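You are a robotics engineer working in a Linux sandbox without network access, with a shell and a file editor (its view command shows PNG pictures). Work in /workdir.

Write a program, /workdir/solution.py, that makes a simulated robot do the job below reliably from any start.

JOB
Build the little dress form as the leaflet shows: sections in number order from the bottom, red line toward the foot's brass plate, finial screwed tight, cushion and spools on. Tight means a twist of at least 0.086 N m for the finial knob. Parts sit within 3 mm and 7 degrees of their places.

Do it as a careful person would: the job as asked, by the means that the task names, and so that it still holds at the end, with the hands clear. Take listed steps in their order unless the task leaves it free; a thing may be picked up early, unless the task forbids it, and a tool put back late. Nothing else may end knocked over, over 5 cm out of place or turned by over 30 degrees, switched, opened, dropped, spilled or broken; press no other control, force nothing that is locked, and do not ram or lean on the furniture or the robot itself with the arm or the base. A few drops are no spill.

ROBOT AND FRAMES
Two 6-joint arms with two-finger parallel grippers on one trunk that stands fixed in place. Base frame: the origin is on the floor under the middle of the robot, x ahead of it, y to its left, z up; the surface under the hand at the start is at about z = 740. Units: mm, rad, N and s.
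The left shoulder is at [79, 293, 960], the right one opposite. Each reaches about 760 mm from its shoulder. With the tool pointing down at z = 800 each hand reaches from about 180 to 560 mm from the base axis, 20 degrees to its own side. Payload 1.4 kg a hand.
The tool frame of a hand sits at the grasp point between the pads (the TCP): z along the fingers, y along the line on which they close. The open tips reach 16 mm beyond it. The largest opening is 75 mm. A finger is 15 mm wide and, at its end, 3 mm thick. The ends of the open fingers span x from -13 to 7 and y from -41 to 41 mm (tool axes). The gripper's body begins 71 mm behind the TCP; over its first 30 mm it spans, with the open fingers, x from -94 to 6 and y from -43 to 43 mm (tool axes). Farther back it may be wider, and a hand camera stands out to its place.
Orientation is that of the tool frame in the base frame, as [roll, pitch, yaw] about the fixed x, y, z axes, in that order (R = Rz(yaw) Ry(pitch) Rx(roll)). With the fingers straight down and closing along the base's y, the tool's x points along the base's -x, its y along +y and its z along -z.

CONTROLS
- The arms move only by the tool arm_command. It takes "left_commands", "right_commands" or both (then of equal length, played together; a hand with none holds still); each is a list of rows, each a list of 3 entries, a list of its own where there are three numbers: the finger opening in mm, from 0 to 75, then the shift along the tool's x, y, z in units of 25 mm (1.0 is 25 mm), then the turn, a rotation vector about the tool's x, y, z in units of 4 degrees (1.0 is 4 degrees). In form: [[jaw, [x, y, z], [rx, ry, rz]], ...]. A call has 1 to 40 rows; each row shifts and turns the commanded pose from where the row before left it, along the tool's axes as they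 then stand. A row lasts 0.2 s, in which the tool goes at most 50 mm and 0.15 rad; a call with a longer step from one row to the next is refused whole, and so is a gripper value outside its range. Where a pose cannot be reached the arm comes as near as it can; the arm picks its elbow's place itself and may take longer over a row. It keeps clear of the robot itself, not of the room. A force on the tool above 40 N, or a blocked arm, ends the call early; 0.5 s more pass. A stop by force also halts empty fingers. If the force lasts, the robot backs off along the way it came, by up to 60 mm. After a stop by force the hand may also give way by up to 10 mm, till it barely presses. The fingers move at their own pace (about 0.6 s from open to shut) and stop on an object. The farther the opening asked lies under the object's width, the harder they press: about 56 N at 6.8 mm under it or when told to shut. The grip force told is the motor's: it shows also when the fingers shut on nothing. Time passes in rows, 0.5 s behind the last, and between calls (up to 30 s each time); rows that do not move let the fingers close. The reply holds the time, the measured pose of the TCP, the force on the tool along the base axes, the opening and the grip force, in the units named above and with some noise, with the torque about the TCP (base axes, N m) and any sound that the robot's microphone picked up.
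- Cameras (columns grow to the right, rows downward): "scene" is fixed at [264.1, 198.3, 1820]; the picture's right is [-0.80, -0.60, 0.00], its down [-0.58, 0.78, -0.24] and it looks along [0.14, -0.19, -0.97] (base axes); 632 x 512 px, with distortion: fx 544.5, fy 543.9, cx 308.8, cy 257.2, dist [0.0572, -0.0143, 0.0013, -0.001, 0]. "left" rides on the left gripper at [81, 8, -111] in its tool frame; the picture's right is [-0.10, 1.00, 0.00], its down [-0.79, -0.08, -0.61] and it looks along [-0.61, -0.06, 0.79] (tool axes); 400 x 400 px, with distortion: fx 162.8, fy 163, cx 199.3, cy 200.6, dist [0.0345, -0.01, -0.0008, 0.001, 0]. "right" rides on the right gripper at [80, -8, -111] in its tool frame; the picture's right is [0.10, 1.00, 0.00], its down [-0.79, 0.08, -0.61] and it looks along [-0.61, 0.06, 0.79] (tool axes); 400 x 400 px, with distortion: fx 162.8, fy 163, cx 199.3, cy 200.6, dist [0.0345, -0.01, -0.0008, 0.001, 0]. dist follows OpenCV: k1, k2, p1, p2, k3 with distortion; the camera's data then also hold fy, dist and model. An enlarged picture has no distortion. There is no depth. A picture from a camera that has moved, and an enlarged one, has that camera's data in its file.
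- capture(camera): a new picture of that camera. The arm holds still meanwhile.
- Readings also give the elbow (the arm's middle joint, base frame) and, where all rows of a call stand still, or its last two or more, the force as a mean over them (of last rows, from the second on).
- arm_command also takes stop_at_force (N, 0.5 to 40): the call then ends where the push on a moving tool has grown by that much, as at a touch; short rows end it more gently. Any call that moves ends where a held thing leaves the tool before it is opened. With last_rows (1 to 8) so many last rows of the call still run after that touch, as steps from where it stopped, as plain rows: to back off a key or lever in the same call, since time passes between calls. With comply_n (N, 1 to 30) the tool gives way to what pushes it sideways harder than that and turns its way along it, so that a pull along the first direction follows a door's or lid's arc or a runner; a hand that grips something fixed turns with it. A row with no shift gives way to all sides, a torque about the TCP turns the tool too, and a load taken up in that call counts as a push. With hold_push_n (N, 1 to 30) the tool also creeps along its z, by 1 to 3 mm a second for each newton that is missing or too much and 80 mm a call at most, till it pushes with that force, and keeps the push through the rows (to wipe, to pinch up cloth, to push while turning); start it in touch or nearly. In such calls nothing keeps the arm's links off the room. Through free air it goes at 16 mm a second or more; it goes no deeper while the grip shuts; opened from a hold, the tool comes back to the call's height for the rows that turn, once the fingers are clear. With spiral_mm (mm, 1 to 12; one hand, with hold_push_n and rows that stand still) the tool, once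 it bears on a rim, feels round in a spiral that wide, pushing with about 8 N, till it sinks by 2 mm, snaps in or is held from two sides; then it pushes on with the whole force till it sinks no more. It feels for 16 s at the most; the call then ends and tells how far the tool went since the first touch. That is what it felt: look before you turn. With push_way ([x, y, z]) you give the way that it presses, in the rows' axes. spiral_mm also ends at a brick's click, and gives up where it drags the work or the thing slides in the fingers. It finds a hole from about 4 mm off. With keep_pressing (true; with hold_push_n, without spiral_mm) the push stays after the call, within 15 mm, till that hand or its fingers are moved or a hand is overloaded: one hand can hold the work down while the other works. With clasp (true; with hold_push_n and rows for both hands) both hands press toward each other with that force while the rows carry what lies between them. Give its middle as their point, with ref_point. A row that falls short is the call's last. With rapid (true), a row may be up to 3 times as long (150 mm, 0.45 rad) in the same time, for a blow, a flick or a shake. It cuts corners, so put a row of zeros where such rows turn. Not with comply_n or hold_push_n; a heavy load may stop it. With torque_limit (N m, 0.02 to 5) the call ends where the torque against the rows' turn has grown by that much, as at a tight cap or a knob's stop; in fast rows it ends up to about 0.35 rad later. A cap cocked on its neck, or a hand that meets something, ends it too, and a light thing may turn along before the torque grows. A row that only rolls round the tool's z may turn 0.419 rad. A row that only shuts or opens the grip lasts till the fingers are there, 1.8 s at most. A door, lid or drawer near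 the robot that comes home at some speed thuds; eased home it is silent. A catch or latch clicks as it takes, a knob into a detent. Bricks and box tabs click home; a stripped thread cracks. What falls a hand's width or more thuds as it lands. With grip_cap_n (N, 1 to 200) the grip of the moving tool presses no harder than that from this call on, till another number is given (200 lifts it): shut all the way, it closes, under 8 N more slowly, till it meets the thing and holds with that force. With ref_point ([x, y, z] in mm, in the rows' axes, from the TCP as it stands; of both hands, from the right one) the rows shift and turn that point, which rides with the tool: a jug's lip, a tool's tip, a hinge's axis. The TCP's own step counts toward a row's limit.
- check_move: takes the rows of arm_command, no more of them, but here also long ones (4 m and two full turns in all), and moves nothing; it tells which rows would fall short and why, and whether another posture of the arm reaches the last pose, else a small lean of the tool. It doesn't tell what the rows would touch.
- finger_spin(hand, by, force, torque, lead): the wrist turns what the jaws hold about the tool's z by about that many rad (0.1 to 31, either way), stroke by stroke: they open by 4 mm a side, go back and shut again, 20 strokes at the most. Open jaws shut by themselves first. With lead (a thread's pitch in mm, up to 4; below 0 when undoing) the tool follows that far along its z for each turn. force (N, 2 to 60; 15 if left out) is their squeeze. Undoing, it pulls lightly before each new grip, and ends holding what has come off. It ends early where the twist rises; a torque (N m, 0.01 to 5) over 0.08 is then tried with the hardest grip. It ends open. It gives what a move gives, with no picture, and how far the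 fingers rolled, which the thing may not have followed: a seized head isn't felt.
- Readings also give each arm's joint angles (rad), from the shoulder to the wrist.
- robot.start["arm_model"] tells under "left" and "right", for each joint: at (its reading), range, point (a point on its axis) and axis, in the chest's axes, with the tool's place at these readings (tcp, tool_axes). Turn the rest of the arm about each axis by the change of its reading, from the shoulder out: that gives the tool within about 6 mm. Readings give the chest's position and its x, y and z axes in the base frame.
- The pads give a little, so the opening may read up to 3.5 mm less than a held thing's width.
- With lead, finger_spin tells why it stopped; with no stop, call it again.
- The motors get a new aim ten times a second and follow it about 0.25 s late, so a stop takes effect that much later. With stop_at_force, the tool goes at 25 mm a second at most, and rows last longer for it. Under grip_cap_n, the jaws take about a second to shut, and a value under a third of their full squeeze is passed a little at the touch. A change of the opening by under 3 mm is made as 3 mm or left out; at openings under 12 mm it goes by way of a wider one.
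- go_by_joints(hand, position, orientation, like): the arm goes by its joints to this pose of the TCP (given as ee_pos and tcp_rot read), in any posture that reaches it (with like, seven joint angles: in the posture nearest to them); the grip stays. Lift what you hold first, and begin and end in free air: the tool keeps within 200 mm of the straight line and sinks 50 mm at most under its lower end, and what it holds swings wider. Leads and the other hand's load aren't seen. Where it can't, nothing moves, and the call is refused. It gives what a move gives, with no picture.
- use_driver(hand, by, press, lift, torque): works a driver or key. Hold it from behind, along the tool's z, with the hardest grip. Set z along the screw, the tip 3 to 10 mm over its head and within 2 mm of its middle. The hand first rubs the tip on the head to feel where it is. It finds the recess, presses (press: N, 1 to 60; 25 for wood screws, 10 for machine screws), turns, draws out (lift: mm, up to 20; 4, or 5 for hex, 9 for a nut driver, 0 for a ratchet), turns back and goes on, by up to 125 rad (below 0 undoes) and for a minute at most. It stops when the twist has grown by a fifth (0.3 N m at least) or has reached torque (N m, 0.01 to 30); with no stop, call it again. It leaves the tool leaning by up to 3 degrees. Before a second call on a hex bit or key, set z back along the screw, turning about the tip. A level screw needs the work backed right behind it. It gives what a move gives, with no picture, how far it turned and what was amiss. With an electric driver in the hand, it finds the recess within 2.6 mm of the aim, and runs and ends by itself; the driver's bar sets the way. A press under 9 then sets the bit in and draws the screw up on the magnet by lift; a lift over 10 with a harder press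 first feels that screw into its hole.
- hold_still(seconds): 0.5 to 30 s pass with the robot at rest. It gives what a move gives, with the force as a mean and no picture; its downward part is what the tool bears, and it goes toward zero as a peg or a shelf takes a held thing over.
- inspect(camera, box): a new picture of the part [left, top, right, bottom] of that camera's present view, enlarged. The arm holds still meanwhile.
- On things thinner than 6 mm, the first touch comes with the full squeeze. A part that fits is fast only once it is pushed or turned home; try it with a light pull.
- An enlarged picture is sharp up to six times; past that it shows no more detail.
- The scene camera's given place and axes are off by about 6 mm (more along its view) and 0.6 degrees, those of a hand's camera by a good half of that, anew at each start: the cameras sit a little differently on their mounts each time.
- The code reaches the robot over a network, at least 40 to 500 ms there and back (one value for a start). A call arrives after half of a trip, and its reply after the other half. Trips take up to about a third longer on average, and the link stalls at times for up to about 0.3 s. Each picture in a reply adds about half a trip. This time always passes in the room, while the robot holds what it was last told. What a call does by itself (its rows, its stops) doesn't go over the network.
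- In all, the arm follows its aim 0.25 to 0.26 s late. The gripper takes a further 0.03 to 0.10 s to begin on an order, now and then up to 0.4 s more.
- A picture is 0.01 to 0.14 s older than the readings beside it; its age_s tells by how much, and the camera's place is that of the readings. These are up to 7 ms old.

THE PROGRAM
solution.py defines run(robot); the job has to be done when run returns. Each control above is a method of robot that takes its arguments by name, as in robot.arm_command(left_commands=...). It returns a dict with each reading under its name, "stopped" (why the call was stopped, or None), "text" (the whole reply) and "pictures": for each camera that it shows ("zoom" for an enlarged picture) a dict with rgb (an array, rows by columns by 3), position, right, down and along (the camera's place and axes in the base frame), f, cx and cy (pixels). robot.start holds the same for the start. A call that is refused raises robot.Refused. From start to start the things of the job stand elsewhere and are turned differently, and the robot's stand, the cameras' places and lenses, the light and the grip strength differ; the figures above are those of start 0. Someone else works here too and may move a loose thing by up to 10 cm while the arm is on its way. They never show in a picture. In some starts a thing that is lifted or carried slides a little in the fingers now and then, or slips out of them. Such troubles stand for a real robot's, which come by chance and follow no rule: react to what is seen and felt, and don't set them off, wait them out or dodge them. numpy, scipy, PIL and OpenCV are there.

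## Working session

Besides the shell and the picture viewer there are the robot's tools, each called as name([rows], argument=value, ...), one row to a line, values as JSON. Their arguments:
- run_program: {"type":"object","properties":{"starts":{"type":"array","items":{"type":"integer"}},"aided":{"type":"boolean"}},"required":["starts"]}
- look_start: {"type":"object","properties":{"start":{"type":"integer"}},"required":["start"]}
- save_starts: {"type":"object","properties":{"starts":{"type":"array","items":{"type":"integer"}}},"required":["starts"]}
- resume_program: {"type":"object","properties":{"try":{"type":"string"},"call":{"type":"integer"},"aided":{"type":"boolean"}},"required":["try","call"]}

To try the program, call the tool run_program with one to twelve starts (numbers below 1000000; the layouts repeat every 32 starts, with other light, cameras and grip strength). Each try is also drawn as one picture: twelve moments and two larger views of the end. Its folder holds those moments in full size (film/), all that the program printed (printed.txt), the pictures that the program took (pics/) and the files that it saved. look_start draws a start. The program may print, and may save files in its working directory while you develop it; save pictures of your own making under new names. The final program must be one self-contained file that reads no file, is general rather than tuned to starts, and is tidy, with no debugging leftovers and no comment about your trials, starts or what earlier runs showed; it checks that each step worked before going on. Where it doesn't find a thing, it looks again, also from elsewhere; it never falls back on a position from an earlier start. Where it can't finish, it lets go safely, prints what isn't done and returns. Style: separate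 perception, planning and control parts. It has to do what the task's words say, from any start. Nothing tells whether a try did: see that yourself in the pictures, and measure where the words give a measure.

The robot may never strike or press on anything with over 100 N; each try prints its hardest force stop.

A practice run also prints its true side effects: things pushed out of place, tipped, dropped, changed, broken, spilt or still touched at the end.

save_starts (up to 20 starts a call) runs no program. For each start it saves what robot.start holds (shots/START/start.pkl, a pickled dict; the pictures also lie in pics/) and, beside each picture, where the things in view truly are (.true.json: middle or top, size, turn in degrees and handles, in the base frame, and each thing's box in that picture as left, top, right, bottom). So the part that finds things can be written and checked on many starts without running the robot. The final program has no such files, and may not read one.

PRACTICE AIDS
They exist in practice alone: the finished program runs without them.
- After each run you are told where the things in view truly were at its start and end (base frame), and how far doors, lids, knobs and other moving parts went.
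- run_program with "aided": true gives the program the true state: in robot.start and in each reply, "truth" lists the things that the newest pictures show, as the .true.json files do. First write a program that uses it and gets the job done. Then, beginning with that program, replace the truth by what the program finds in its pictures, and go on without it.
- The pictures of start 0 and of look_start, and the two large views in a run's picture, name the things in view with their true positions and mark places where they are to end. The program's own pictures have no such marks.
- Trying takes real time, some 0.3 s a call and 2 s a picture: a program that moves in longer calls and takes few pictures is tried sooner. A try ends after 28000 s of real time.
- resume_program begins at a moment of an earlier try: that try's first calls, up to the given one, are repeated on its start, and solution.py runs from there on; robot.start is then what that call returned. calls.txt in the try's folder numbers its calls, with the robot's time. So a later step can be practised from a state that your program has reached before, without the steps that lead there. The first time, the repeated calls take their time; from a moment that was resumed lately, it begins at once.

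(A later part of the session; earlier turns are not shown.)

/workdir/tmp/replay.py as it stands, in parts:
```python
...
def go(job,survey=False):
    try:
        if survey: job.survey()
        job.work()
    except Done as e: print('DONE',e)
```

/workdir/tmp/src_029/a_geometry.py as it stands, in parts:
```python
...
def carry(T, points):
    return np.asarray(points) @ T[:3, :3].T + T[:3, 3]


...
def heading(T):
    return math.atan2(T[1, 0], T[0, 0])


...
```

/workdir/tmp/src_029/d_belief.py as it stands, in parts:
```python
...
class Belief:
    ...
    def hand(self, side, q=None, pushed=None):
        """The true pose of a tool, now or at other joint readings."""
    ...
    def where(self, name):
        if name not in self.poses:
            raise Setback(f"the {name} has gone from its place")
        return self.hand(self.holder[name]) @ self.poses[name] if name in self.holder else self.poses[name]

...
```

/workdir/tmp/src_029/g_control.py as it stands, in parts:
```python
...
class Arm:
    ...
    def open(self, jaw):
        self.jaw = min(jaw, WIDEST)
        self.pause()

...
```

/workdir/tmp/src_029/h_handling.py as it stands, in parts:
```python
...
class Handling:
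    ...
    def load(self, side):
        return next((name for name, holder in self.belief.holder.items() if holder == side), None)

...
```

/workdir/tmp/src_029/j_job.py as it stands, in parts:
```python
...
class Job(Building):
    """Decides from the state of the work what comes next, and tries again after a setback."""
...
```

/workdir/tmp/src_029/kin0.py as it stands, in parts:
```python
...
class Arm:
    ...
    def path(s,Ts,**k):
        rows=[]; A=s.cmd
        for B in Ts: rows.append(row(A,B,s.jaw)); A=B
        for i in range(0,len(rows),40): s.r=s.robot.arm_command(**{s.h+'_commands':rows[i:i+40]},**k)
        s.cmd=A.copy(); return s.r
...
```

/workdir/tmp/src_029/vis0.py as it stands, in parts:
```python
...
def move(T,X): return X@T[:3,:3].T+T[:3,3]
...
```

run_program(starts=[35,44,45,46,70,73,74,75,65,66,69,79], aided=true)

```text
start 35: the program ran to its end; ended at 470 s after 312 calls; force stops 0; side effects: none; picture: runs/029_start35/film.png
truly, at the start (base frame, mm): iron foot middle [473.0, -121.0, 763.0], turned -87.0 degrees; pin cushion ring middle [590.0, -11.0, 750.0], turned -105.0 degrees; turned pole middle [739.0, 58.0, 786.0], turned -126.0 degrees; hem board middle [403.0, -332.0, 753.0], turned 91.0 degrees; hem section middle [366.0, -479.0, 754.0], turned -23.0 degrees; hip section middle [311.0, 114.0, 754.0], turned -38.0 degrees; seat section middle [334.0, -80.0, 755.0], turned 131.0 degrees; belly section middle [710.0, 131.0, 754.0], turned -136.0 degrees; waist section middle [750.0, -506.0, 754.0], turned 40.0 degrees; rib section middle [477.0, 243.0, 754.0], turned -160.0 degrees; bust section middle [321.0, -269.0, 754.0], turned 82.0 degrees; shoulder section middle [473.0, 70.0,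 763.0], turned -38.0 degrees; neck piece middle [591.0, -153.0, 749.0], turned -49.0 degrees; short thread spool middle [475.0, -415.0, 756.0], turned -46.0 degrees; short thread spool middle [524.0, -502.0, 756.0], turned -40.0 degrees; finial knob middle [603.0, -307.0, 754.0], turned -12.0 degrees
truly, at the end (base frame, mm): iron foot middle [350.0, -3.0, 763.0], turned -91.0 degrees; pin cushion ring middle [590.0, -11.0, 750.0], turned -105.0 degrees; turned pole middle [411.0, 295.0, 786.0], turned -43.0 degrees; hem board middle [403.0, -332.0, 753.0], turned 91.0 degrees; hem section middle [364.0, -483.0, 755.0], turned 70.0 degrees; hip section middle [334.0, 259.0, 754.0], turned -29.0 degrees; seat section middle [509.0, -287.0, 755.0], turned -178.0 degrees; belly section middle [572.0, 233.0, 755.0], turned -68.0 degrees; waist section middle [727.0, -480.0, 763.0], turned 51.0 degrees; rib section middle [468.0, 237.0, 755.0], turned -109.0 degrees; bust section middle [321.0, -269.0, 754.0], turned 82.0 degrees; shoulder section middle [473.0, 70.0, 763.0], turned -38.0 degrees; neck piece middle [591.0, -153.0, 749.0], turned -49.0 degrees; short thread spool middle [475.0, -415.0, 756.0], turned -46.0 degrees; short thread spool middle [524.0, -502.0, 756.0], turned -40.0 degrees; finial knob middle [603.0, -307.0, 754.0], turned -12.0 degrees
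Setback: no hand can take the section 5
Setback: no hand can take the section 5
Setback: no hand can take the section 5
Setback: no hand can take the section 5
Setback: no hand can take the section 5
Setback: no hand can take the section 5
Setback: no hand can take the section 5
Setback: no hand can take the section 5
Not finished: not on the form: blue spool, cushion, yellow spool, pole, hem board, section 1, section 2, section 3, section 4, section 5, section 6, section 7, shoulder, neck, finial.

start 44: the program ran to its end; ended at 1713 s after 933 calls; force stops 0; side effects: none; picture: runs/029_start44/film.png
truly, at the start (base frame, mm): iron foot middle [514.0, 27.0, 763.0], turned -85.0 degrees; pin cushion ring middle [637.0, 79.0, 750.0], turned -147.0 degrees; turned pole middle [476.0, 372.0, 786.0], turned 65.0 degrees; hem board middle [373.0, -241.0, 753.0], turned 131.0 degrees; hem section middle [434.0, -430.0, 754.0], turned 163.0 degrees; hip section middle [330.0, 60.0, 754.0], turned 35.0 degrees; seat section middle [320.0, -389.0, 755.0], turned 137.0 degrees; belly section middle [674.0, 314.0, 754.0], turned -103.0 degrees; waist section middle [601.0, -185.0, 754.0], turned -53.0 degrees; rib section middle [393.0, 375.0, 754.0], turned -10.0 degrees; bust section middle [332.0, -118.0, 754.0], turned 14.0 degrees; shoulder section middle [381.0, 184.0, 763.0], turned 4.0 degrees; neck piece middle [615.0, -396.0, 749.0], turned 171.0 degrees; short thread spool middle [626.0, -268.0, 756.0], turned 101.0 degrees; short thread spool middle [458.0, -260.0, 756.0], turned -142.0 degrees; finial knob middle [655.0, 1.0, 754.0], turned 43.0 degrees
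truly, at the end (base frame, mm): iron foot middle [342.0, -1.0, 763.0], turned -91.0 degrees; pin cushion ring middle [343.0, 0.0, 762.0], turned 129.0 degrees; turned pole middle [342.0, -1.0, 800.0], turned -1.0 degrees; hem board middle [343.0, -1.0, 847.0], turned -90.0 degrees; hem section middle [344.0, -1.0, 866.0], turned -90.0 degrees; hip section middle [345.0, -2.0, 887.0], turned -90.0 degrees; seat section middle [345.0, -2.0, 908.0], turned -90.0 degrees; belly section middle [343.0, -2.0, 929.0], turned -89.0 degrees; waist section middle [342.0, -3.0, 950.0], turned -90.0 degrees; rib section middle [338.0, -2.0, 971.0], turned -91.0 degrees; bust section middle [339.0, -2.0, 992.0], turned -91.0 degrees; shoulder section middle [342.0, -2.0, 1022.0], turned -90.0 degrees; neck piece middle [343.0, -1.0, 1028.0], turned -130.0 degrees; short thread spool middle [343.0, 62.0, 768.0], turned 147.0 degrees; short thread spool middle [341.0, -63.0, 768.0], turned -100.0 degrees; finial knob middle [343.0, -2.0, 1051.0], turned 27.0 degrees
Setback: the section 5 isn't where it was
The dress form is built and its finial is tight.

start 45: the program ran to its end; ended at 1775 s after 1004 calls; force stops 0; side effects: none; picture: runs/029_start45/film.png
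truly, at the start (base frame, mm): iron foot middle [524.0, 93.0, 763.0], turned -80.0 degrees; pin cushion ring middle [654.0, 275.0, 750.0], turned -40.0 degrees; turned pole middle [554.0, 300.0, 786.0], turned 107.0 degrees; hem board middle [365.0, 89.0, 753.0], turned -114.0 degrees; hem section middle [647.0, -125.0, 755.0], turned 150.0 degrees; hip section middle [351.0, 229.0, 754.0], turned 42.0 degrees; seat section middle [448.0, -153.0, 754.0], turned 96.0 degrees; belly section middle [612.0, 503.0, 754.0], turned 174.0 degrees; waist section middle [438.0, -276.0, 754.0], turned -107.0 degrees; rib section middle [464.0, 255.0, 754.0], turned 158.0 degrees; bust section middle [710.0, 30.0, 754.0], turned 66.0 degrees; shoulder section middle [667.0, 135.0, 763.0], turned -168.0 degrees; neck piece middle [418.0, -39.0, 749.0], turned 97.0 degrees; short thread spool middle [354.0, -167.0, 756.0], turned 132.0 degrees; short thread spool middle [635.0, 20.0, 756.0], turned 80.0 degrees; finial knob middle [612.0, -228.0, 754.0], turned 167.0 degrees
truly, at the end (base frame, mm): iron foot middle [343.0, 5.0, 763.0], turned -90.0 degrees; pin cushion ring middle [343.0, 7.0, 762.0], turned -127.0 degrees; turned pole middle [343.0, 6.0, 800.0], turned 0.0 degrees; hem board middle [344.0, 6.0, 847.0], turned -89.0 degrees; hem section middle [345.0, 6.0, 866.0], turned -89.0 degrees; hip section middle [346.0, 6.0, 887.0], turned -89.0 degrees; seat section middle [345.0, 6.0, 908.0], turned -90.0 degrees; belly section middle [344.0, 6.0, 929.0], turned -90.0 degrees; waist section middle [343.0, 6.0, 950.0], turned -90.0 degrees; rib section middle [339.0, 6.0, 971.0], turned -90.0 degrees; bust section middle [340.0, 6.0, 992.0], turned -90.0 degrees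; shoulder section middle [343.0, 6.0, 1022.0], turned -90.0 degrees; neck piece middle [344.0, 6.0, 1028.0], turned 124.0 degrees; short thread spool middle [343.0, 67.0, 768.0], turned 165.0 degrees; short thread spool middle [343.0, -56.0, 768.0], turned 47.0 degrees; finial knob middle [344.0, 6.0, 1051.0], turned -120.0 degrees
Setback: the section 6 isn't where it was
Setback: the section 7 isn't in the hand as it should be
Setback: the section 7 isn't in the hand as it should be
Setback: the section 7 isn't in the hand as it should be
The dress form is built and its finial is tight.

start 46: the program ran to its end; ended at 1866 s after 1035 calls; force stops 0; side effects: none; picture: runs/029_start46/film.png
truly, at the start (base frame, mm): iron foot middle [565.0, -91.0, 763.0], turned -85.0 degrees; pin cushion ring middle [709.0, 20.0, 750.0], turned 130.0 degrees; turned pole middle [701.0, -64.0, 786.0], turned 27.0 degrees; hem board middle [392.0, 5.0, 753.0], turned -146.0 degrees; hem section middle [651.0, -505.0, 754.0], turned 38.0 degrees; hip section middle [408.0, -108.0, 754.0], turned 14.0 degrees; seat section middle [409.0, -219.0, 754.0], turned 25.0 degrees; belly section middle [530.0, 296.0, 754.0], turned -25.0 degrees; waist section middle [344.0, -436.0, 754.0], turned -35.0 degrees; rib section middle [373.0, 225.0, 754.0], turned -125.0 degrees; bust section middle [664.0, -263.0, 754.0], turned -40.0 degrees; shoulder section middle [487.0, 102.0, 763.0], turned 168.0 degrees; neck piece middle [636.0, -412.0, 749.0], turned -24.0 degrees; short thread spool middle [445.0, -327.0, 756.0], turned 73.0 degrees; short thread spool middle [550.0, -300.0, 756.0], turned -135.0 degrees; finial knob middle [319.0, -235.0,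 754.0], turned 41.0 degrees
truly, at the end (base frame, mm): iron foot middle [331.0, -4.0, 763.0], turned -90.0 degrees; pin cushion ring middle [330.0, -3.0, 762.0], turned 37.0 degrees; turned pole middle [331.0, -4.0, 800.0], turned 90.0 degrees; hem board middle [332.0, -4.0, 847.0], turned -88.0 degrees; hem section middle [333.0, -4.0, 866.0], turned -88.0 degrees; hip section middle [333.0, -4.0, 887.0], turned -88.0 degrees; seat section middle [333.0, -5.0, 908.0], turned -89.0 degrees; belly section middle [331.0, -5.0, 929.0], turned -89.0 degrees; waist section middle [330.0, -5.0, 950.0], turned -90.0 degrees; rib section middle [326.0, -5.0, 971.0], turned -91.0 degrees; bust section middle [327.0, -5.0, 992.0], turned -91.0 degrees; shoulder section middle [330.0, -4.0, 1022.0], turned -90.0 degrees; neck piece middle [331.0, -4.0, 1028.0], turned 64.0 degrees; short thread spool middle [331.0, 58.0, 768.0], turned 130.0 degrees; short thread spool middle [331.0, -66.0, 768.0], turned -89.0 degrees; finial knob middle [331.0, -4.0, 1051.0], turned 72.0 degrees
The dress form is built and its finial is tight.

start 70: the program ran to its end; ended at 1502 s after 859 calls; force stops 0; side effects: none; picture: runs/029_start70/film.png
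truly, at the start (base frame, mm): iron foot middle [484.0, 47.0, 763.0], turned -82.0 degrees; pin cushion ring middle [456.0, 192.0, 750.0], turned -105.0 degrees; turned pole middle [487.0, 324.0, 786.0], turned -176.0 degrees; hem board middle [357.0, -8.0, 753.0], turned -111.0 degrees; hem section middle [560.0, -379.0, 754.0], turned -111.0 degrees; hip section middle [321.0, 162.0, 754.0], turned -115.0 degrees; seat section middle [369.0, -105.0, 754.0], turned 174.0 degrees; belly section middle [393.0, 452.0, 754.0], turned -155.0 degrees; waist section middle [407.0, -291.0, 755.0], turned -44.0 degrees; rib section middle [325.0, 305.0, 754.0], turned -131.0 degrees; bust section middle [497.0, -110.0, 754.0], turned -75.0 degrees; shoulder section middle [622.0, 129.0, 763.0], turned -110.0 degrees; neck piece middle [463.0, -195.0, 749.0], turned -109.0 degrees; short thread spool middle [609.0, 34.0, 756.0], turned -61.0 degrees; short thread spool middle [677.0, -73.0, 756.0], turned 60.0 degrees; finial knob middle [647.0, -196.0, 754.0], turned -114.0 degrees
truly, at the end (base frame, mm): iron foot middle [345.0, -8.0, 763.0], turned -91.0 degrees; pin cushion ring middle [346.0, -8.0, 762.0], turned -164.0 degrees; turned pole middle [346.0, -7.0, 800.0], turned 89.0 degrees; hem board middle [347.0, -7.0, 847.0], turned -90.0 degrees; hem section middle [348.0, -7.0, 866.0], turned -90.0 degrees; hip section middle [348.0, -7.0, 887.0], turned -91.0 degrees; seat section middle [348.0, -7.0, 908.0], turned -91.0 degrees; belly section middle [347.0, -6.0, 929.0], turned -91.0 degrees; waist section middle [345.0, -6.0, 950.0], turned -91.0 degrees; rib section middle [342.0, -6.0, 971.0], turned -92.0 degrees; bust section middle [343.0, -6.0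, 992.0], turned -91.0 degrees; shoulder section middle [346.0, -6.0, 1022.0], turned -92.0 degrees; neck piece middle [347.0, -6.0, 1028.0], turned -76.0 degrees; short thread spool middle [346.0, 54.0, 768.0], turned -66.0 degrees; short thread spool middle [344.0, -70.0, 768.0], turned 149.0 degrees; finial knob middle [347.0, -6.0, 1051.0], turned -65.0 degrees
The dress form is built and its finial is tight.

start 73: the program ran to its end; ended at 1898 s after 998 calls; force stops 0; side effects: none; picture: runs/029_start73/film.png
truly, at the start (base frame, mm): iron foot middle [527.0, 38.0, 763.0], turned -175.0 degrees; pin cushion ring middle [625.0, 311.0, 750.0], turned 11.0 degrees; turned pole middle [265.0, 274.0, 786.0], turned 161.0 degrees; hem board middle [335.0, 34.0, 753.0], turned -77.0 degrees; hem section middle [462.0, -272.0, 755.0], turned -91.0 degrees; hip section middle [276.0, 184.0, 754.0], turned 131.0 degrees; seat section middle [291.0, -61.0, 754.0], turned -175.0 degrees; belly section middle [364.0, 420.0, 754.0], turned 68.0 degrees; waist section middle [516.0, -76.0, 755.0], turned -164.0 degrees; rib section middle [446.0, 336.0, 754.0], turned -89.0 degrees; bust section middle [392.0, -144.0, 754.0], turned -91.0 degrees; shoulder section middle [477.0, 188.0, 763.0], turned 120.0 degrees; neck piece middle [270.0, -178.0, 749.0], turned 109.0 degrees; short thread spool middle [311.0, -271.0, 756.0], turned -25.0 degrees; short thread spool middle [592.0, -113.0, 756.0], turned 116.0 degrees; finial knob middle [405.0, -6.0, 754.0], turned -3.0 degrees
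truly, at the end (base frame, mm): iron foot middle [348.0, -1.0, 763.0], turned -91.0 degrees; pin cushion ring middle [348.0, 0.0, 762.0], turned -51.0 degrees; turned pole middle [348.0, -1.0, 800.0], turned 89.0 degrees; hem board middle [349.0, -1.0, 847.0], turned -91.0 degrees; hem section middle [350.0, -1.0, 866.0], turned -92.0 degrees; hip section middle [350.0, -1.0, 887.0], turned -92.0 degrees; seat section middle [350.0, 0.0, 908.0], turned -92.0 degrees; belly section middle [349.0, 0.0, 929.0], turned -92.0 degrees; waist section middle [347.0, 0.0, 950.0], turned -91.0 degrees; rib section middle [344.0, 0.0, 971.0], turned -91.0 degrees; bust section middle [344.0, -1.0, 992.0], turned -91.0 degrees; shoulder section middle [348.0, -1.0, 1022.0], turned -91.0 degrees; neck piece middle [349.0, -1.0, 1028.0], turned 126.0 degrees; short thread spool middle [349.0, 61.0, 768.0], turned -13.0 degrees; short thread spool middle [347.0, -64.0, 768.0], turned 131.0 degrees; finial knob middle [349.0, -1.0, 1051.0], turned 10.0 degrees
Setback: stopped in row 4 (right hand): the held thing left the tool; the commanded pose is now the measured one
Setback: the section 3 isn't where it was
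Setback: stopped in row 1 (left hand): the held thing left the tool; the commanded pose is now the measured one
Setback: stopped in row 4 (left hand): the held thing left the tool; the commanded pose is now the measured one
Setback: the section 4 isn't in the hand as it should be
The dress form is built and its finial is tight.

start 74: the program ran to its end; ended at 1604 s after 888 calls; force stops 0; side effects: none; picture: runs/029_start74/film.png
truly, at the start (base frame, mm): iron foot middle [472.0, -129.0, 763.0], turned -100.0 degrees; pin cushion ring middle [567.0, 41.0, 750.0], turned -9.0 degrees; turned pole middle [598.0, -167.0, 786.0], turned -102.0 degrees; hem board middle [266.0, -25.0, 753.0], turned -144.0 degrees; hem section middle [604.0, -296.0, 755.0], turned -93.0 degrees; hip section middle [388.0, 111.0, 754.0], turned -109.0 degrees; seat section middle [309.0, -375.0, 754.0], turned 150.0 degrees; belly section middle [594.0, 282.0, 754.0], turned -41.0 degrees; waist section middle [304.0, -270.0, 754.0], turned -11.0 degrees; rib section middle [401.0, 251.0, 754.0], turned -54.0 degrees; bust section middle [581.0, -505.0, 754.0], turned 85.0 degrees; shoulder section middle [676.0, 163.0, 763.0], turned 19.0 degrees; neck piece middle [468.0, 15.0, 749.0], turned 58.0 degrees; short thread spool middle [421.0, -312.0, 756.0], turned -156.0 degrees; short thread spool middle [417.0, -389.0, 756.0], turned 12.0 degrees; finial knob middle [365.0, -157.0, 754.0], turned -79.0 degrees
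truly, at the end (base frame, mm): iron foot middle [352.0, -3.0, 763.0], turned -90.0 degrees; pin cushion ring middle [352.0, -1.0, 762.0], turned -68.0 degrees; turned pole middle [352.0, -3.0, 800.0], turned 0.0 degrees; hem board middle [354.0, -3.0, 847.0], turned -89.0 degrees; hem section middle [355.0, -3.0, 866.0], turned -89.0 degrees; hip section middle [355.0, -3.0, 887.0], turned -89.0 degrees; seat section middle [354.0, -4.0, 908.0], turned -89.0 degrees; belly section middle [353.0, -4.0, 929.0], turned -89.0 degrees; waist section middle [351.0, -4.0, 950.0], turned -90.0 degrees; rib section middle [348.0, -4.0, 971.0], turned -90.0 degrees; bust section middle [347.0, -3.0, 992.0], turned -90.0 degrees; shoulder section middle [351.0, -3.0, 1022.0], turned -90.0 degrees; neck piece middle [352.0, -3.0, 1028.0], turned 77.0 degrees; short thread spool middle [352.0, 59.0, 768.0], turned -93.0 degrees; short thread spool middle [352.0, -65.0, 768.0], turned 68.0 degrees; finial knob middle [352.0, -3.0, 1051.0], turned -94.0 degrees
Setback: the foot isn't where it was
The dress form is built and its finial is tight.

start 75: the program ran to its end; ended at 1635 s after 959 calls; force stops 0; side effects: none; picture: runs/029_start75/film.png
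truly, at the start (base frame, mm): iron foot middle [556.0, -71.0, 763.0], turned -179.0 degrees; pin cushion ring middle [595.0, 123.0, 750.0], turned 93.0 degrees; turned pole middle [681.0, 29.0, 786.0], turned 15.0 degrees; hem board middle [498.0, -233.0, 753.0], turned -3.0 degrees; hem section middle [668.0, -385.0, 755.0], turned 175.0 degrees; hip section middle [320.0, 108.0, 754.0], turned -168.0 degrees; seat section middle [383.0, -252.0, 755.0], turned -162.0 degrees; belly section middle [420.0, 206.0, 754.0], turned -1.0 degrees; waist section middle [395.0, -435.0, 754.0], turned -116.0 degrees; rib section middle [306.0, 233.0, 754.0], turned 79.0 degrees; bust section middle [556.0, -333.0, 754.0], turned -3.0 degrees; shoulder section middle [460.0, 105.0, 763.0], turned -103.0 degrees; neck piece middle [396.0, -35.0, 749.0], turned -152.0 degrees; short thread spool middle [393.0, -101.0, 756.0], turned 65.0 degrees; short thread spool middle [665.0, -202.0, 756.0], turned 91.0 degrees; finial knob middle [585.0, 31.0, 754.0], turned 19.0 degrees
truly, at the end (base frame, mm): iron foot middle [348.0, 6.0, 763.0], turned -89.0 degrees; pin cushion ring middle [348.0, 7.0, 762.0], turned 63.0 degrees; turned pole middle [348.0, 5.0, 800.0], turned 91.0 degrees; hem board middle [349.0, 5.0, 847.0], turned -89.0 degrees; hem section middle [350.0, 5.0, 866.0], turned -89.0 degrees; hip section middle [350.0, 5.0, 887.0], turned -89.0 degrees; seat section middle [350.0, 5.0, 908.0], turned -89.0 degrees; belly section middle [348.0, 4.0, 929.0], turned -89.0 degrees; waist section middle [347.0, 4.0, 950.0], turned -89.0 degrees; rib section middle [343.0, 4.0, 971.0], turned -89.0 degrees; bust section middle [343.0, 5.0, 992.0], turned -90.0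 degrees; shoulder section middle [347.0, 5.0, 1022.0], turned -90.0 degrees; neck piece middle [348.0, 5.0, 1028.0], turned -125.0 degrees; short thread spool middle [347.0, 68.0, 768.0], turned 46.0 degrees; short thread spool middle [348.0, -56.0, 768.0], turned 111.0 degrees; finial knob middle [348.0, 5.0, 1051.0], turned 29.0 degrees
Setback: stopped in row 16 (right hand): the held thing left the tool; the commanded pose is now the measured one
The dress form is built and its finial is tight.

start 65: the program ran to its end; ended at 1675 s after 960 calls; force stops 0; side effects: none; picture: runs/029_start65/film.png
truly, at the start (base frame, mm): iron foot middle [609.0, -149.0, 763.0], turned -173.0 degrees; pin cushion ring middle [666.0, 396.0, 750.0], turned -152.0 degrees; turned pole middle [309.0, 117.0, 786.0], turned 61.0 degrees; hem board middle [391.0, 45.0, 753.0], turned 49.0 degrees; hem section middle [485.0, -310.0, 754.0], turned -156.0 degrees; hip section middle [384.0, 263.0, 754.0], turned 8.0 degrees; seat section middle [308.0, -133.0, 754.0], turned 125.0 degrees; belly section middle [589.0, 114.0, 754.0], turned -83.0 degrees; waist section middle [305.0, -264.0, 754.0], turned 180.0 degrees; rib section middle [365.0, 391.0, 754.0], turned 29.0 degrees; bust section middle [427.0, -146.0, 754.0], turned -118.0 degrees; shoulder section middle [551.0, 8.0, 763.0], turned -107.0 degrees; neck piece middle [580.0, 242.0, 749.0], turned 171.0 degrees; short thread spool middle [718.0, -345.0, 756.0], turned -53.0 degrees; short thread spool middle [351.0, -348.0, 756.0], turned -45.0 degrees; finial knob middle [397.0, -51.0, 754.0], turned 73.0 degrees
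truly, at the end (base frame, mm): iron foot middle [345.0, -2.0, 763.0], turned -90.0 degrees; pin cushion ring middle [345.0, -2.0, 762.0], turned 136.0 degrees; turned pole middle [345.0, -2.0, 800.0], turned 0.0 degrees; hem board middle [347.0, -2.0, 847.0], turned -90.0 degrees; hem section middle [347.0, -1.0, 866.0], turned -90.0 degrees; hip section middle [347.0, -1.0, 887.0], turned -90.0 degrees; seat section middle [347.0, -1.0, 908.0], turned -89.0 degrees; belly section middle [346.0, -1.0, 929.0], turned -90.0 degrees; waist section middle [344.0, 0.0, 950.0], turned -90.0 degrees; rib section middle [341.0, 0.0, 971.0], turned -90.0 degrees; bust section middle [341.0, -1.0, 992.0], turned -90.0 degrees; shoulder section middle [345.0, -1.0, 1022.0], turned -90.0 degrees; neck piece middle [346.0, -1.0, 1028.0], turned 47.0 degrees; short thread spool middle [344.0, 59.0, 768.0], turned 16.0 degrees; short thread spool middle [346.0, -65.0, 768.0], turned 31.0 degrees; finial knob middle [346.0, -1.0, 1051.0], turned 121.0 degrees
Setback: the cushion won't go on
The dress form is built and its finial is tight.

start 66: the program ran to its end; ended at 1761 s after 892 calls; force stops 0; side effects: none; picture: runs/029_start66/film.png
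truly, at the start (base frame, mm): iron foot middle [502.0, 49.0, 763.0], turned -92.0 degrees; pin cushion ring middle [592.0, 213.0, 750.0], turned -11.0 degrees; turned pole middle [693.0, 352.0, 786.0], turned -66.0 degrees; hem board middle [363.0, 18.0, 753.0], turned -152.0 degrees; hem section middle [444.0, -265.0, 754.0], turned 130.0 degrees; hip section middle [322.0, 343.0, 754.0], turned -48.0 degrees; seat section middle [338.0, -155.0, 754.0], turned 174.0 degrees; belly section middle [623.0, 90.0, 754.0], turned 70.0 degrees; waist section middle [312.0, -351.0, 754.0], turned 151.0 degrees; rib section middle [556.0, 418.0, 755.0], turned 70.0 degrees; bust section middle [622.0, -190.0, 754.0], turned -89.0 degrees; shoulder section middle [431.0, 277.0, 763.0], turned 110.0 degrees; neck piece middle [390.0, -86.0, 749.0], turned -100.0 degrees; short thread spool middle [551.0, -252.0, 756.0], turned 49.0 degrees; short thread spool middle [737.0, -183.0, 756.0], turned -64.0 degrees; finial knob middle [350.0, -243.0, 754.0], turned -60.0 degrees
truly, at the end (base frame, mm): iron foot middle [344.0, -6.0, 763.0], turned -91.0 degrees; pin cushion ring middle [344.0, -5.0, 762.0], turned -92.0 degrees; turned pole middle [344.0, -6.0, 800.0], turned 179.0 degrees; hem board middle [345.0, -7.0, 847.0], turned -90.0 degrees; hem section middle [346.0, -7.0, 866.0], turned -90.0 degrees; hip section middle [346.0, -7.0, 887.0], turned -91.0 degrees; seat section middle [346.0, -7.0, 908.0], turned -90.0 degrees; belly section middle [344.0, -8.0, 929.0], turned -90.0 degrees; waist section middle [343.0, -8.0, 950.0], turned -90.0 degrees; rib section middle [339.0, -8.0, 971.0], turned -90.0 degrees; bust section middle [339.0, -7.0, 992.0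], turned -91.0 degrees; shoulder section middle [343.0, -7.0, 1022.0], turned -91.0 degrees; neck piece middle [344.0, -7.0, 1028.0], turned -80.0 degrees; short thread spool middle [345.0, 56.0, 768.0], turned 105.0 degrees; short thread spool middle [343.0, -69.0, 768.0], turned -8.0 degrees; finial knob middle [344.0, -7.0, 1051.0], turned -46.0 degrees
The dress form is built and its finial is tight.

start 69: the program ran to its end; ended at 1707 s after 883 calls; force stops 0; side effects: none; picture: runs/029_start69/film.png
truly, at the start (base frame, mm): iron foot middle [500.0, -123.0, 763.0], turned -90.0 degrees; pin cushion ring middle [573.0, 22.0, 750.0], turned 150.0 degrees; turned pole middle [473.0, 283.0, 786.0], turned -158.0 degrees; hem board middle [352.0, -123.0, 753.0], turned -101.0 degrees; hem section middle [454.0, -504.0, 754.0], turned 16.0 degrees; hip section middle [347.0, 39.0, 754.0], turned 131.0 degrees; seat section middle [341.0, -309.0, 754.0], turned 146.0 degrees; belly section middle [438.0, 173.0, 754.0], turned 15.0 degrees; waist section middle [353.0, -510.0, 755.0], turned -105.0 degrees; rib section middle [331.0, 193.0, 754.0], turned 51.0 degrees; bust section middle [440.0, -315.0, 754.0], turned -90.0 degrees; shoulder section middle [463.0, 58.0, 763.0], turned -121.0 degrees; neck piece middle [597.0, -167.0, 749.0], turned 170.0 degrees; short thread spool middle [621.0, -98.0, 756.0], turned -53.0 degrees; short thread spool middle [514.0, -289.0, 756.0], turned 150.0 degrees; finial knob middle [659.0, -434.0, 754.0], turned -129.0 degrees
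truly, at the end (base frame, mm): iron foot middle [345.0, 1.0, 763.0], turned -89.0 degrees; pin cushion ring middle [346.0, 2.0, 762.0], turned 112.0 degrees; turned pole middle [345.0, 1.0, 800.0], turned 91.0 degrees; hem board middle [347.0, 1.0, 847.0], turned -89.0 degrees; hem section middle [348.0, 2.0, 866.0], turned -90.0 degrees; hip section middle [348.0, 2.0, 887.0], turned -91.0 degrees; seat section middle [347.0, 2.0, 908.0], turned -90.0 degrees; belly section middle [346.0, 2.0, 929.0], turned -90.0 degrees; waist section middle [344.0, 2.0, 950.0], turned -90.0 degrees; rib section middle [341.0, 1.0, 971.0], turned -90.0 degrees; bust section middle [342.0, 1.0, 992.0], turned -90.0 degrees; shoulder section middle [346.0, 1.0, 1022.0], turned -90.0 degrees; neck piece middle [346.0, 1.0, 1028.0], turned -101.0 degrees; short thread spool middle [345.0, 62.0, 768.0], turned 13.0 degrees; short thread spool middle [347.0, -61.0, 768.0], turned -172.0 degrees; finial knob middle [347.0, 1.0, 1051.0], turned -48.0 degrees
Setback: stopped in row 9 (left hand): the held thing left the tool; the commanded pose is now the measured one
Setback: the section 6 isn't in the hand as it should be
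The dress form is built and its finial is tight.

start 79: the program ran to its end; ended at 2189 s after 1013 calls; force stops 0; side effects: none; picture: runs/029_start79/film.png
truly, at the start (base frame, mm): iron foot middle [531.0, -8.0, 763.0], turned 169.0 degrees; pin cushion ring middle [519.0, 282.0, 750.0], turned -47.0 degrees; turned pole middle [496.0, -118.0, 786.0], turned -129.0 degrees; hem board middle [352.0, -89.0, 753.0], turned -67.0 degrees; hem section middle [407.0, -309.0, 754.0], turned -142.0 degrees; hip section middle [279.0, 38.0, 754.0], turned 41.0 degrees; seat section middle [413.0, -501.0, 755.0], turned -33.0 degrees; belly section middle [462.0, 170.0, 754.0], turned 28.0 degrees; waist section middle [302.0, -313.0, 754.0], turned -175.0 degrees; rib section middle [381.0, 294.0, 754.0], turned 124.0 degrees; bust section middle [487.0, -199.0, 754.0], turned -161.0 degrees; shoulder section middle [613.0, -147.0, 763.0], turned 4.0 degrees; neck piece middle [662.0, -234.0, 749.0], turned -97.0 degrees; short thread spool middle [352.0, -210.0, 756.0], turned 73.0 degrees; short thread spool middle [611.0, -376.0, 756.0], turned 33.0 degrees; finial knob middle [601.0, -580.0, 754.0], turned 39.0 degrees
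truly, at the end (base frame, mm): iron foot middle [355.0, 11.0, 763.0], turned -89.0 degrees; pin cushion ring middle [354.0, 11.0, 762.0], turned -120.0 degrees; turned pole middle [355.0, 11.0, 800.0], turned -89.0 degrees; hem board middle [356.0, 11.0, 847.0], turned -89.0 degrees; hem section middle [357.0, 11.0, 866.0], turned -89.0 degrees; hip section middle [357.0, 12.0, 887.0], turned -89.0 degrees; seat section middle [357.0, 12.0, 908.0], turned -89.0 degrees; belly section middle [356.0, 12.0, 929.0], turned -88.0 degrees; waist section middle [354.0, 12.0, 950.0], turned -89.0 degrees; rib section middle [350.0, 12.0, 971.0], turned -89.0 degrees; bust section middle [351.0, 11.0, 992.0], turned -90.0 degrees; shoulder section middle [354.0, 11.0, 1022.0], turned -90.0 degrees; neck piece middle [356.0, 11.0, 1028.0], turned -38.0 degrees; short thread spool middle [353.0, 72.0, 768.0], turned 90.0 degrees; short thread spool middle [355.0, -52.0, 768.0], turned 95.0 degrees; finial knob middle [355.0, 11.0, 1051.0], turned 138.0 degrees
Setback: stopped in row 2 (right hand): the arm was blocked; the commanded pose is now the measured one
Setback: stopped in row 11 (left hand): the held thing left the tool; the commanded pose is now the measured one
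Setback: the section 6 isn't in the hand as it should be
The dress form is built and its finial is tight.
```

```bash
cd /workdir; grep -n "=====\|SETBACK\|plan \|slid\|gripped\|GONE\|CRASH" runs/029_start35/log.txt | tail -40 | cut -c1-220; grep -c CRASH runs/029_start*/log.txt; grep -h "LOADED" runs/029_start*/log.txt | cut -c1-120
```

```text
315:[c273 p112 t407] plan pole fit left 2.21 0.38 0.00 
316:[c273 p112 t407] ===== make_handy section 5 
317:[c273 p112 t407] plan section 5 fit None inf None None 
318:[c273 p112 t407] plan section 5 lift right 18.03 1.03 0.00 
319:[c273 p112 t407] plan section 5 slide right 13.49 1.00 0.00 
324:[c286 p114 t445] slid [ 9.4 -6.3 22.6] [ 1.9 -0.9 -0.3] 
328:[c290 p116 t448] ===== find section 5 
341:[c294 p118 t453] ===== stage section 5 
342:[c294 p118 t453] plan section 5 lift None inf None None 
343:[c294 p118 t453] plan section 5 slide None inf None None 
344:[c294 p118 t453] SETBACK no hand can take the section 5 
357:[c296 p119 t455] ===== stage section 5 
358:[c296 p119 t455] plan section 5 lift None inf None None 
359:[c296 p119 t455] plan section 5 slide None inf None None 
360:[c296 p119 t455] SETBACK no hand can take the section 5 
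373:[c298 p120 t456] ===== stage section 5 
374:[c298 p120 t456] plan section 5 lift None inf None None 
375:[c298 p120 t456] plan section 5 slide None inf None None 
376:[c298 p120 t456] SETBACK no hand can take the section 5 
389:[c300 p121 t458] ===== stage section 5 
390:[c300 p121 t458] plan section 5 lift None inf None None 
391:[c300 p121 t458] plan section 5 slide None inf None None 
392:[c300 p121 t458] SETBACK no hand can take the section 5 
405:[c302 p122 t459] ===== stage section 5 
406:[c302 p122 t459] plan section 5 lift None inf None None 
407:[c302 p122 t459] plan section 5 slide None inf None None 
408:[c302 p122 t459] SETBACK no hand can take the section 5 
421:[c304 p123 t461] ===== stage section 5 
422:[c304 p123 t461] plan section 5 lift None inf None None 
423:[c304 p123 t461] plan section 5 slide None inf None None 
424:[c304 p123 t461] SETBACK no hand can take the section 5 
437:[c306 p124 t462] ===== stage section 5 
438:[c306 p124 t462] plan section 5 lift None inf None None 
439:[c306 p124 t462] plan section 5 slide None inf None None 
440:[c306 p124 t462] SETBACK no hand can take the section 5 
453:[c308 p125 t464] ===== stage section 5 
454:[c308 p125 t464] plan section 5 lift None inf None None 
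455:[c308 p125 t464] plan section 5 slide None inf None None 
456:[c308 p125 t464] SETBACK no hand can take the section 5 
469:[c310 p126 t466] ===== stage section 5 
runs/029_start35/log.txt:0
runs/029_start44/log.txt:0
runs/029_start45/log.txt:0
runs/029_start46/log.txt:0
runs/029_start65/log.txt:0
runs/029_start66/log.txt:0
runs/029_start69/log.txt:0
runs/029_start70/log.txt:0
runs/029_start73/log.txt:0
runs/029_start74/log.txt:0
runs/029_start75/log.txt:0
runs/029_start79/log.txt:0
[c883 p337 t1648] LOADED 22.80 0.13 0.04 False 
[c897 p343 t1665] LOADED 31.39 0.23 0.04 True 
[c954 p355 t1712] LOADED 22.93 0.08 0.04 False 
[c966 p360 t1726] LOADED 28.88 0.19 0.04 True 
[c987 p363 t1807] LOADED 22.84 0.11 0.05 False 
[c999 p368 t1821] LOADED 29.79 0.18 0.05 True 
[c912 p342 t1619] LOADED 24.26 0.15 0.04 False 
[c924 p347 t1633] LOADED 29.52 0.18 0.04 True 
[c842 p315 t1690] LOADED 23.70 0.08 0.04 False 
[c856 p321 t1711] LOADED 29.85 0.18 0.04 True 
[c835 p323 t1640] LOADED 26.03 0.12 0.04 False 
[c847 p328 t1656] LOADED 30.97 0.18 0.04 True 
[c811 p301 t1443] LOADED 24.86 0.11 0.04 False 
[c823 p306 t1458] LOADED 30.80 0.23 0.04 True 
[c946 p358 t1824] LOADED 24.55 0.12 0.04 False 
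[c962 p365 t1848] LOADED 30.88 0.17 0.04 True 
[c842 p321 t1546] LOADED 25.80 0.17 0.03 False 
[c854 p326 t1563] LOADED 28.93 0.18 0.03 True 
[c911 p344 t1580] LOADED 23.50 0.13 0.04 False 
[c923 p349 t1593] LOADED 30.15 0.18 0.04 True 
[c965 p381 t2112] LOADED 24.11 0.12 0.04 False 
[c977 p386 t2130] LOADED 30.53 0.20 0.04 True 
```

View /workdir/runs/029_start35/film.png

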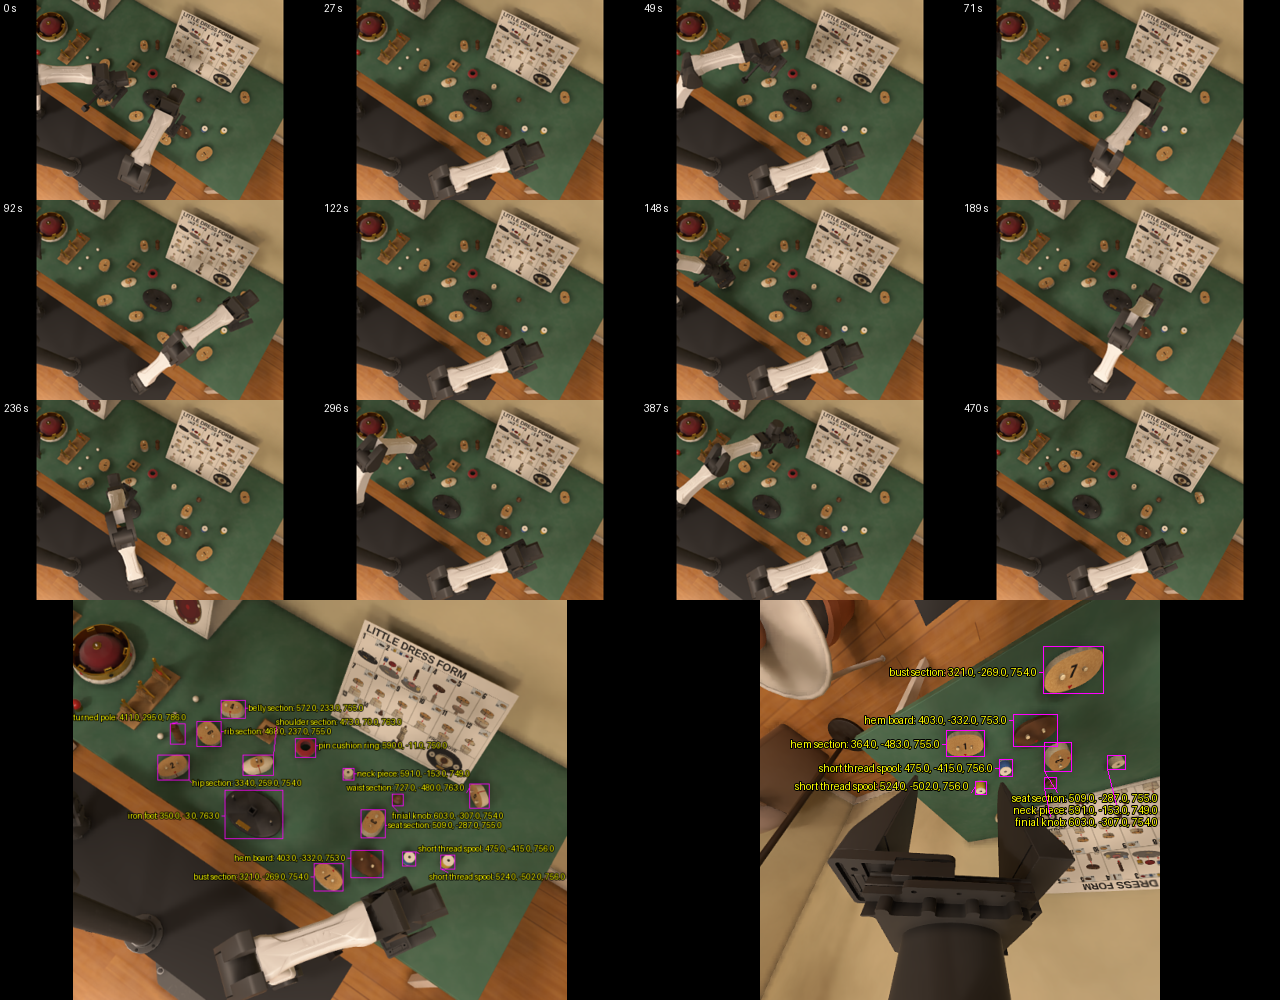

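```bash
cd /workdir; sed -n 316,342p runs/029_start35/log.txt | cut -c1-220; cat tmp/t2.py; python3 - <<'E'
import pickle,numpy as np
np.set_printoptions(precision=2,suppress=True,linewidth=200)
L=pickle.load(open('/workdir/runs/029_start35/log.pkl','rb'))
for i in range(273,291):
    n,k,r=L[i]
    t=[ (x['centre'],x['yaw'],x['tilt']) for x in r.get('truth',[]) if 'waist' in x['name']]
    print(i,n,len(k.get('right_commands',[])),r.get('time'),r.get('right_ee_pos'),r.get('right_force'),r.get('right_finger_gap'),t)
E
grep -h "slid \[" runs/02[6-9]_start*/log.txt | grep -v lifted | cut -c1-100
```

```text
[c273 p112 t407] ===== make_handy section 5 
[c273 p112 t407] plan section 5 fit None inf None None 
[c273 p112 t407] plan section 5 lift right 18.03 1.03 0.00 
[c273 p112 t407] plan section 5 slide right 13.49 1.00 0.00 
[c279 p113 t420] measure section 5 q=0.96 n=383 px=0.25 True 3.41  chi=3
[c281 p114 t425] settle [-2.1 -3.1 -3.5] 
[c282 p114 t429] settle [2.  0.4 5.8] 
[c283 p114 t434] settle [ 1.3 -0.9  2.6] 
[c286 p114 t445] slid [ 9.4 -6.3 22.6] [ 1.9 -0.9 -0.3] 
[c289 p115 t448] measure section 5 q=0.00 n=2 px=0.23 False 4.32  chi=3
[c289 p115 t448] measure section 5 q=0.00 n=2 px=0.23 False 9.88  chi=3
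[c289 p115 t448] measure section 5 q=0.27 n=19 px=0.23 False 22.19  chi=3
[c290 p116 t448] ===== find section 5 
[c293 p117 t453] measure foot q=0.72 n=74 px=2.59 True 2.15  chi=1
[c293 p117 t453] measure shoulder q=0.65 n=23 px=3.32 True 1.36  chi=1
[c293 p117 t453] measure hem board q=0.78 n=61 px=1.87 True 1.04  chi=1
[c293 p117 t453] measure section 7 q=0.69 n=67 px=1.69 True 0.82  chi=1
[c293 p117 t453] measure section 3 q=0.80 n=44 px=2.42 True 0.90  chi=1
[c293 p117 t453] measure section 6 q=0.67 n=21 px=3.84 True 1.45  chi=2
[c293 p117 t453] measure pole q=0.63 n=19 px=3.66 True 1.54  chi=1
[c293 p117 t453] measure section 4 q=0.58 n=17 px=4.24 True 1.32  chi=0
[c293 p117 t453] measure blue spool q=0.75 n=40 px=1.90 True 0.74  chi=1
[c293 p117 t453] measure yellow spool q=0.91 n=49 px=1.84 True 0.78  chi=0
[c293 p117 t453] measure finial q=0.71 n=13 px=2.75 True 0.72  chi=2
[c294 p118 t453] identify [ 762.5 -472.5  750. ] 31.39208 section 5 0.99 r1.00 | section 5 0.36 r1.00 
[c294 p118 t453] ===== stage section 5 
[c294 p118 t453] plan section 5 lift None inf None None 
import sys,pickle; sys.path.insert(0,'/workdir/src')
from z_dev import *
np.set_printoptions(precision=3,suppress=True,linewidth=200)
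run,side,a,b=sys.argv[1],sys.argv[2],int(sys.argv[3]),int(sys.argv[4])
L=pickle.load(open('/workdir/runs/%s/log.pkl'%run.replace('/','_start'),'rb'))
for i in range(a,b):
    n,k,rr=L[i]
    if side+'_joint angles' in rr:
        q=np.delete(rr[side+'_joint angles'],2)-np.array([0,0,1,1,1,0])*math.pi/2
        if side=='left': q=q*[-1,1,1,1,-1,-1]
        extra=''
        if n=='go_by_joints':
            T=pose(Rotation.from_euler('xyz',k['orientation']).as_matrix(),k['position']); extra='aim %s'%joints(side,T)[0]
        if n=='arm_command': extra='rows %d'%len(k.get(side+'_commands',[]))
        print(i,n[:6],'t%.2f'%rr['time'],q,np.round(rr[side+'_ee_pos'],1),extra,rr['stopped'] or '')
    for c,p in (rr.get('pictures') or {}).items():
        T=pose(np.array([p['right'],p['down'],p['along']]).T,p['position'])@inv(MOUNT[side])
        print(i,n[:6],'t%.2f'%rr.get('time',0),joints(side,T)[0],T[:3,3].round(1),'age',p.get('age_s'))
273 inspect 0 None None None None [([750.0, -506.0, 754.0], 40.0, 0)]
274 arm_command 0 411.2 [247.2, -429.0, 1001.6] [0.2, -0.3, -0.5] 71.4 [([750.0, -506.0, 754.0], 40.0, 0)]
275 go_by_joints 0 412.0 [247.2, -429.0, 1001.6] [0.1, -0.3, 0.0] 71.4 [([750.0, -506.0, 754.0], 40.0, 0)]
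276 arm_command 25 417.6 [745.6, -500.7, 820.7] [-2.2, 1.4, 0.9] 0.0 [([750.0, -506.0, 754.0], 40.0, 0)]
277 go_by_joints 0 418.4 [746.3, -499.8, 821.9] [0.6, 0.2, 0.3] 0.0 [([750.0, -506.0, 754.0], 40.0, 0)]
278 arm_command 3 419.6 [746.3, -499.7, 821.4] [-1.6, 0.3, 0.1] 0.0 [([750.0, -506.0, 754.0], 40.0, 0)]
279 inspect 0 None None None None [([750.0, -506.0, 754.0], 40.0, 0)]
280 capture 0 None None None None [([750.0, -506.0, 754.0], 40.0, 0)]
281 arm_command 22 424.8 [751.2, -496.6, 776.5] [0.7, -0.6, -0.3] 0.0 [([750.0, -506.0, 754.0], 40.0, 0)]
282 arm_command 19 429.2 [747.3, -499.4, 768.4] [-0.7, 0.0, -0.2] 0.0 [([750.0, -506.0, 754.0], 40.0, 0)]
283 arm_command 19 433.6 [748.1, -497.8, 771.1] [1.5, -0.4, -0.1] 0.0 [([750.0, -506.0, 754.0], 40.0, 0)]
284 arm_command 5 435.2 [750.5, -498.5, 763.3] [-3.6, 0.5, 0.2] 0.0 [([750.0, -506.0, 754.0], 40.0, 0)]
285 arm_command 9 437.6 [747.3, -498.5, 756.5] [-1.9, 0.3, 2.4] 0.0 [([750.0, -506.0, 754.0], 40.0, 0)]
286 arm_command 35 445.1 [650.3, -467.4, 736.9] [1.9, -0.9, -0.3] 0.0 [([727.0, -480.0, 763.0], 51.0, 82)]
287 arm_command 2 446.1 [650.5, -467.4, 737.4] [-0.2, 0.5, -0.3] 0.0 [([727.0, -480.0, 763.0], 51.0, 82)]
288 arm_command 6 447.9 [650.9, -467.0, 780.9] [1.9, 0.0, 0.4] 0.0 [([727.0, -480.0, 763.0], 51.0, 82)]
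289 inspect 0 None None None None [([727.0, -480.0, 763.0], 51.0, 82)]
290 capture 0 None None None None [([727.0, -480.0, 763.0], 51.0, 82)]
[c172 p90 t266] slid [-6.5 -0.9 -0.9] [ 4.8  0.7 -6.2] 
[c301 p124 t494] slid [-1.8 -0.5  2.7] [ 3.9 -1.   0.7] 
[c286 p114 t445] slid [ 9.4 -6.3 22.6] [ 1.9 -0.9 -0.3] 
[c314 p120 t506] slid [ 1.1 -1.9  3.6] [ 3.4 -0.5 -0.1] 
```

```bash
cd /workdir; cat tmp/ov.py | head -40; cat tmp/last.py | head -30; ls runs/029_start35/pics | sed -n 110,125p
```

```text
import sys,glob,cv2,pickle,numpy as np
# ov.py run/start:pic[:name] ...  overlay of the fitted outlines (green good, red off, blue weak)
ims=[]
for a in sys.argv[1:]:
    run,i,*nm=a.split(':'); i=int(i)
    d=glob.glob('/workdir/runs/'+run.replace('/','_start'))[0]
    fs=sorted([f for f in glob.glob(d+'/pics/*.png') if not f.split('/')[-1].startswith('000_')],key=lambda f:int(f.split('/')[-1].split('_')[0]))
    im=cv2.imread(fs[i-1]); s=500/im.shape[1]; im=cv2.resize(im,None,fx=s,fy=s,interpolation=cv2.INTER_CUBIC); im=(255*(im/255.)**0.75).astype(np.uint8)
    seen=set()
    for p,kind,name,px,e,st in pickle.load(open(d+'/log_marks.pkl','rb')):
        if p==i and (not nm or nm[0] in name) and name not in seen:
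            seen.add(name)
            for (u,v),ee,ss in zip(px.astype(float),e,st): cv2.circle(im,(int((u+.5)*s),int((v+.5)*s)),1,(255,80,0) if ss<.25 else (0,255,0) if abs(ee)<1.4 else (0,0,255),-1)
    cv2.putText(im,'%s p%d'%(run,i),(4,16),0,0.55,(0,255,255),2); ims.append(im[:500,:500])
cols=min(len(ims),3)
while len(ims)%cols: ims.append(np.zeros_like(ims[0]))
cv2.imwrite('/workdir/tmp/o.png',np.vstack([np.hstack(ims[i:i+cols]) for i in range(0,len(ims),cols)]))
import sys,glob,cv2,numpy as np
# last.py out run:first:count ...   (picture indices as in the log's p-number; negative = from the end)
ims=[]
for a in sys.argv[1:]:
    run,i,n=a.split(':'); i=int(i); n=int(n)
    d=glob.glob('/workdir/runs/'+run.replace('/','_start'))[0]
    fs=sorted([f for f in glob.glob(d+'/pics/*.png') if not f.split('/')[-1].startswith('000_')],key=lambda f:int(f.split('/')[-1].split('_')[0]))
    i=len(fs)+i if i<0 else i-1
    for k in range(i,min(i+n,len(fs))):
        im=cv2.resize(cv2.imread(fs[k]),(380,380),interpolation=cv2.INTER_AREA); im=(255*(im/255.)**0.75).astype(np.uint8); cv2.putText(im,'%s p%d'%(run,k+1),(4,16),0,0.55,(0,255,255),2); ims.append(im)
cols=min(len(ims),4 if len(ims)!=6 else 3)
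while len(ims)%cols: ims.append(np.zeros_like(ims[0]))
cv2.imwrite('/workdir/tmp/o.png',np.vstack([np.hstack(ims[i:i+cols]) for i in range(0,len(ims),cols)]))
094_zoom.png
098_zoom.json
098_zoom.png
099_right.json
099_right.png
100_zoom.json
100_zoom.png
104_right.json
104_right.png
108_right.json
108_right.png
113_right.json
113_right.png
117_right.json
117_right.png
123_right.json
```

```bash
cd /workdir; python3 tmp/last.py 029/35:113:4; python3 - <<'E'
import sys; sys.path.insert(0,'/workdir/tmp')
from replay import *
np.set_printoptions(precision=2,suppress=True,linewidth=200)
job,r,Z=load('029/35',273,'/workdir/src',286,True)
from z_dev import *
old=Z.Job.slide
def slide(self,move):
    now=self.belief.where(move.name)
    print('now',now[:3,3],math.degrees(heading(now)),'target',move.target[:3,3]); H=move.grasp.hand
    print('tip in part',carry(H,[0,0,16]),'tool z in part',H[:3,2],'x',H[:3,0],'y',H[:3,1]); print('pull dir in part',now[:3,:3].T@(move.target[:3,3]-now[:3,3]))
    old(self,move)
Z.Job.slide=slide
go(job)
print(job.belief.hand('right')[:3,3])
E
```

```text
now [ 765.7 -497.8  740. ] 40.376882837732474 target [ 676.8 -472.2  740. ]
tip in part [ 7.3  2.7 24.2] tool z in part [ 0.7 -0.4 -0.5] x [-0.5 -0.9 -0. ] y [-0.5  0.3 -0.8]
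pull dir in part [-51.2  77.1  -0. ]
DONE end
[ 658.  -461.5  750.2]
```

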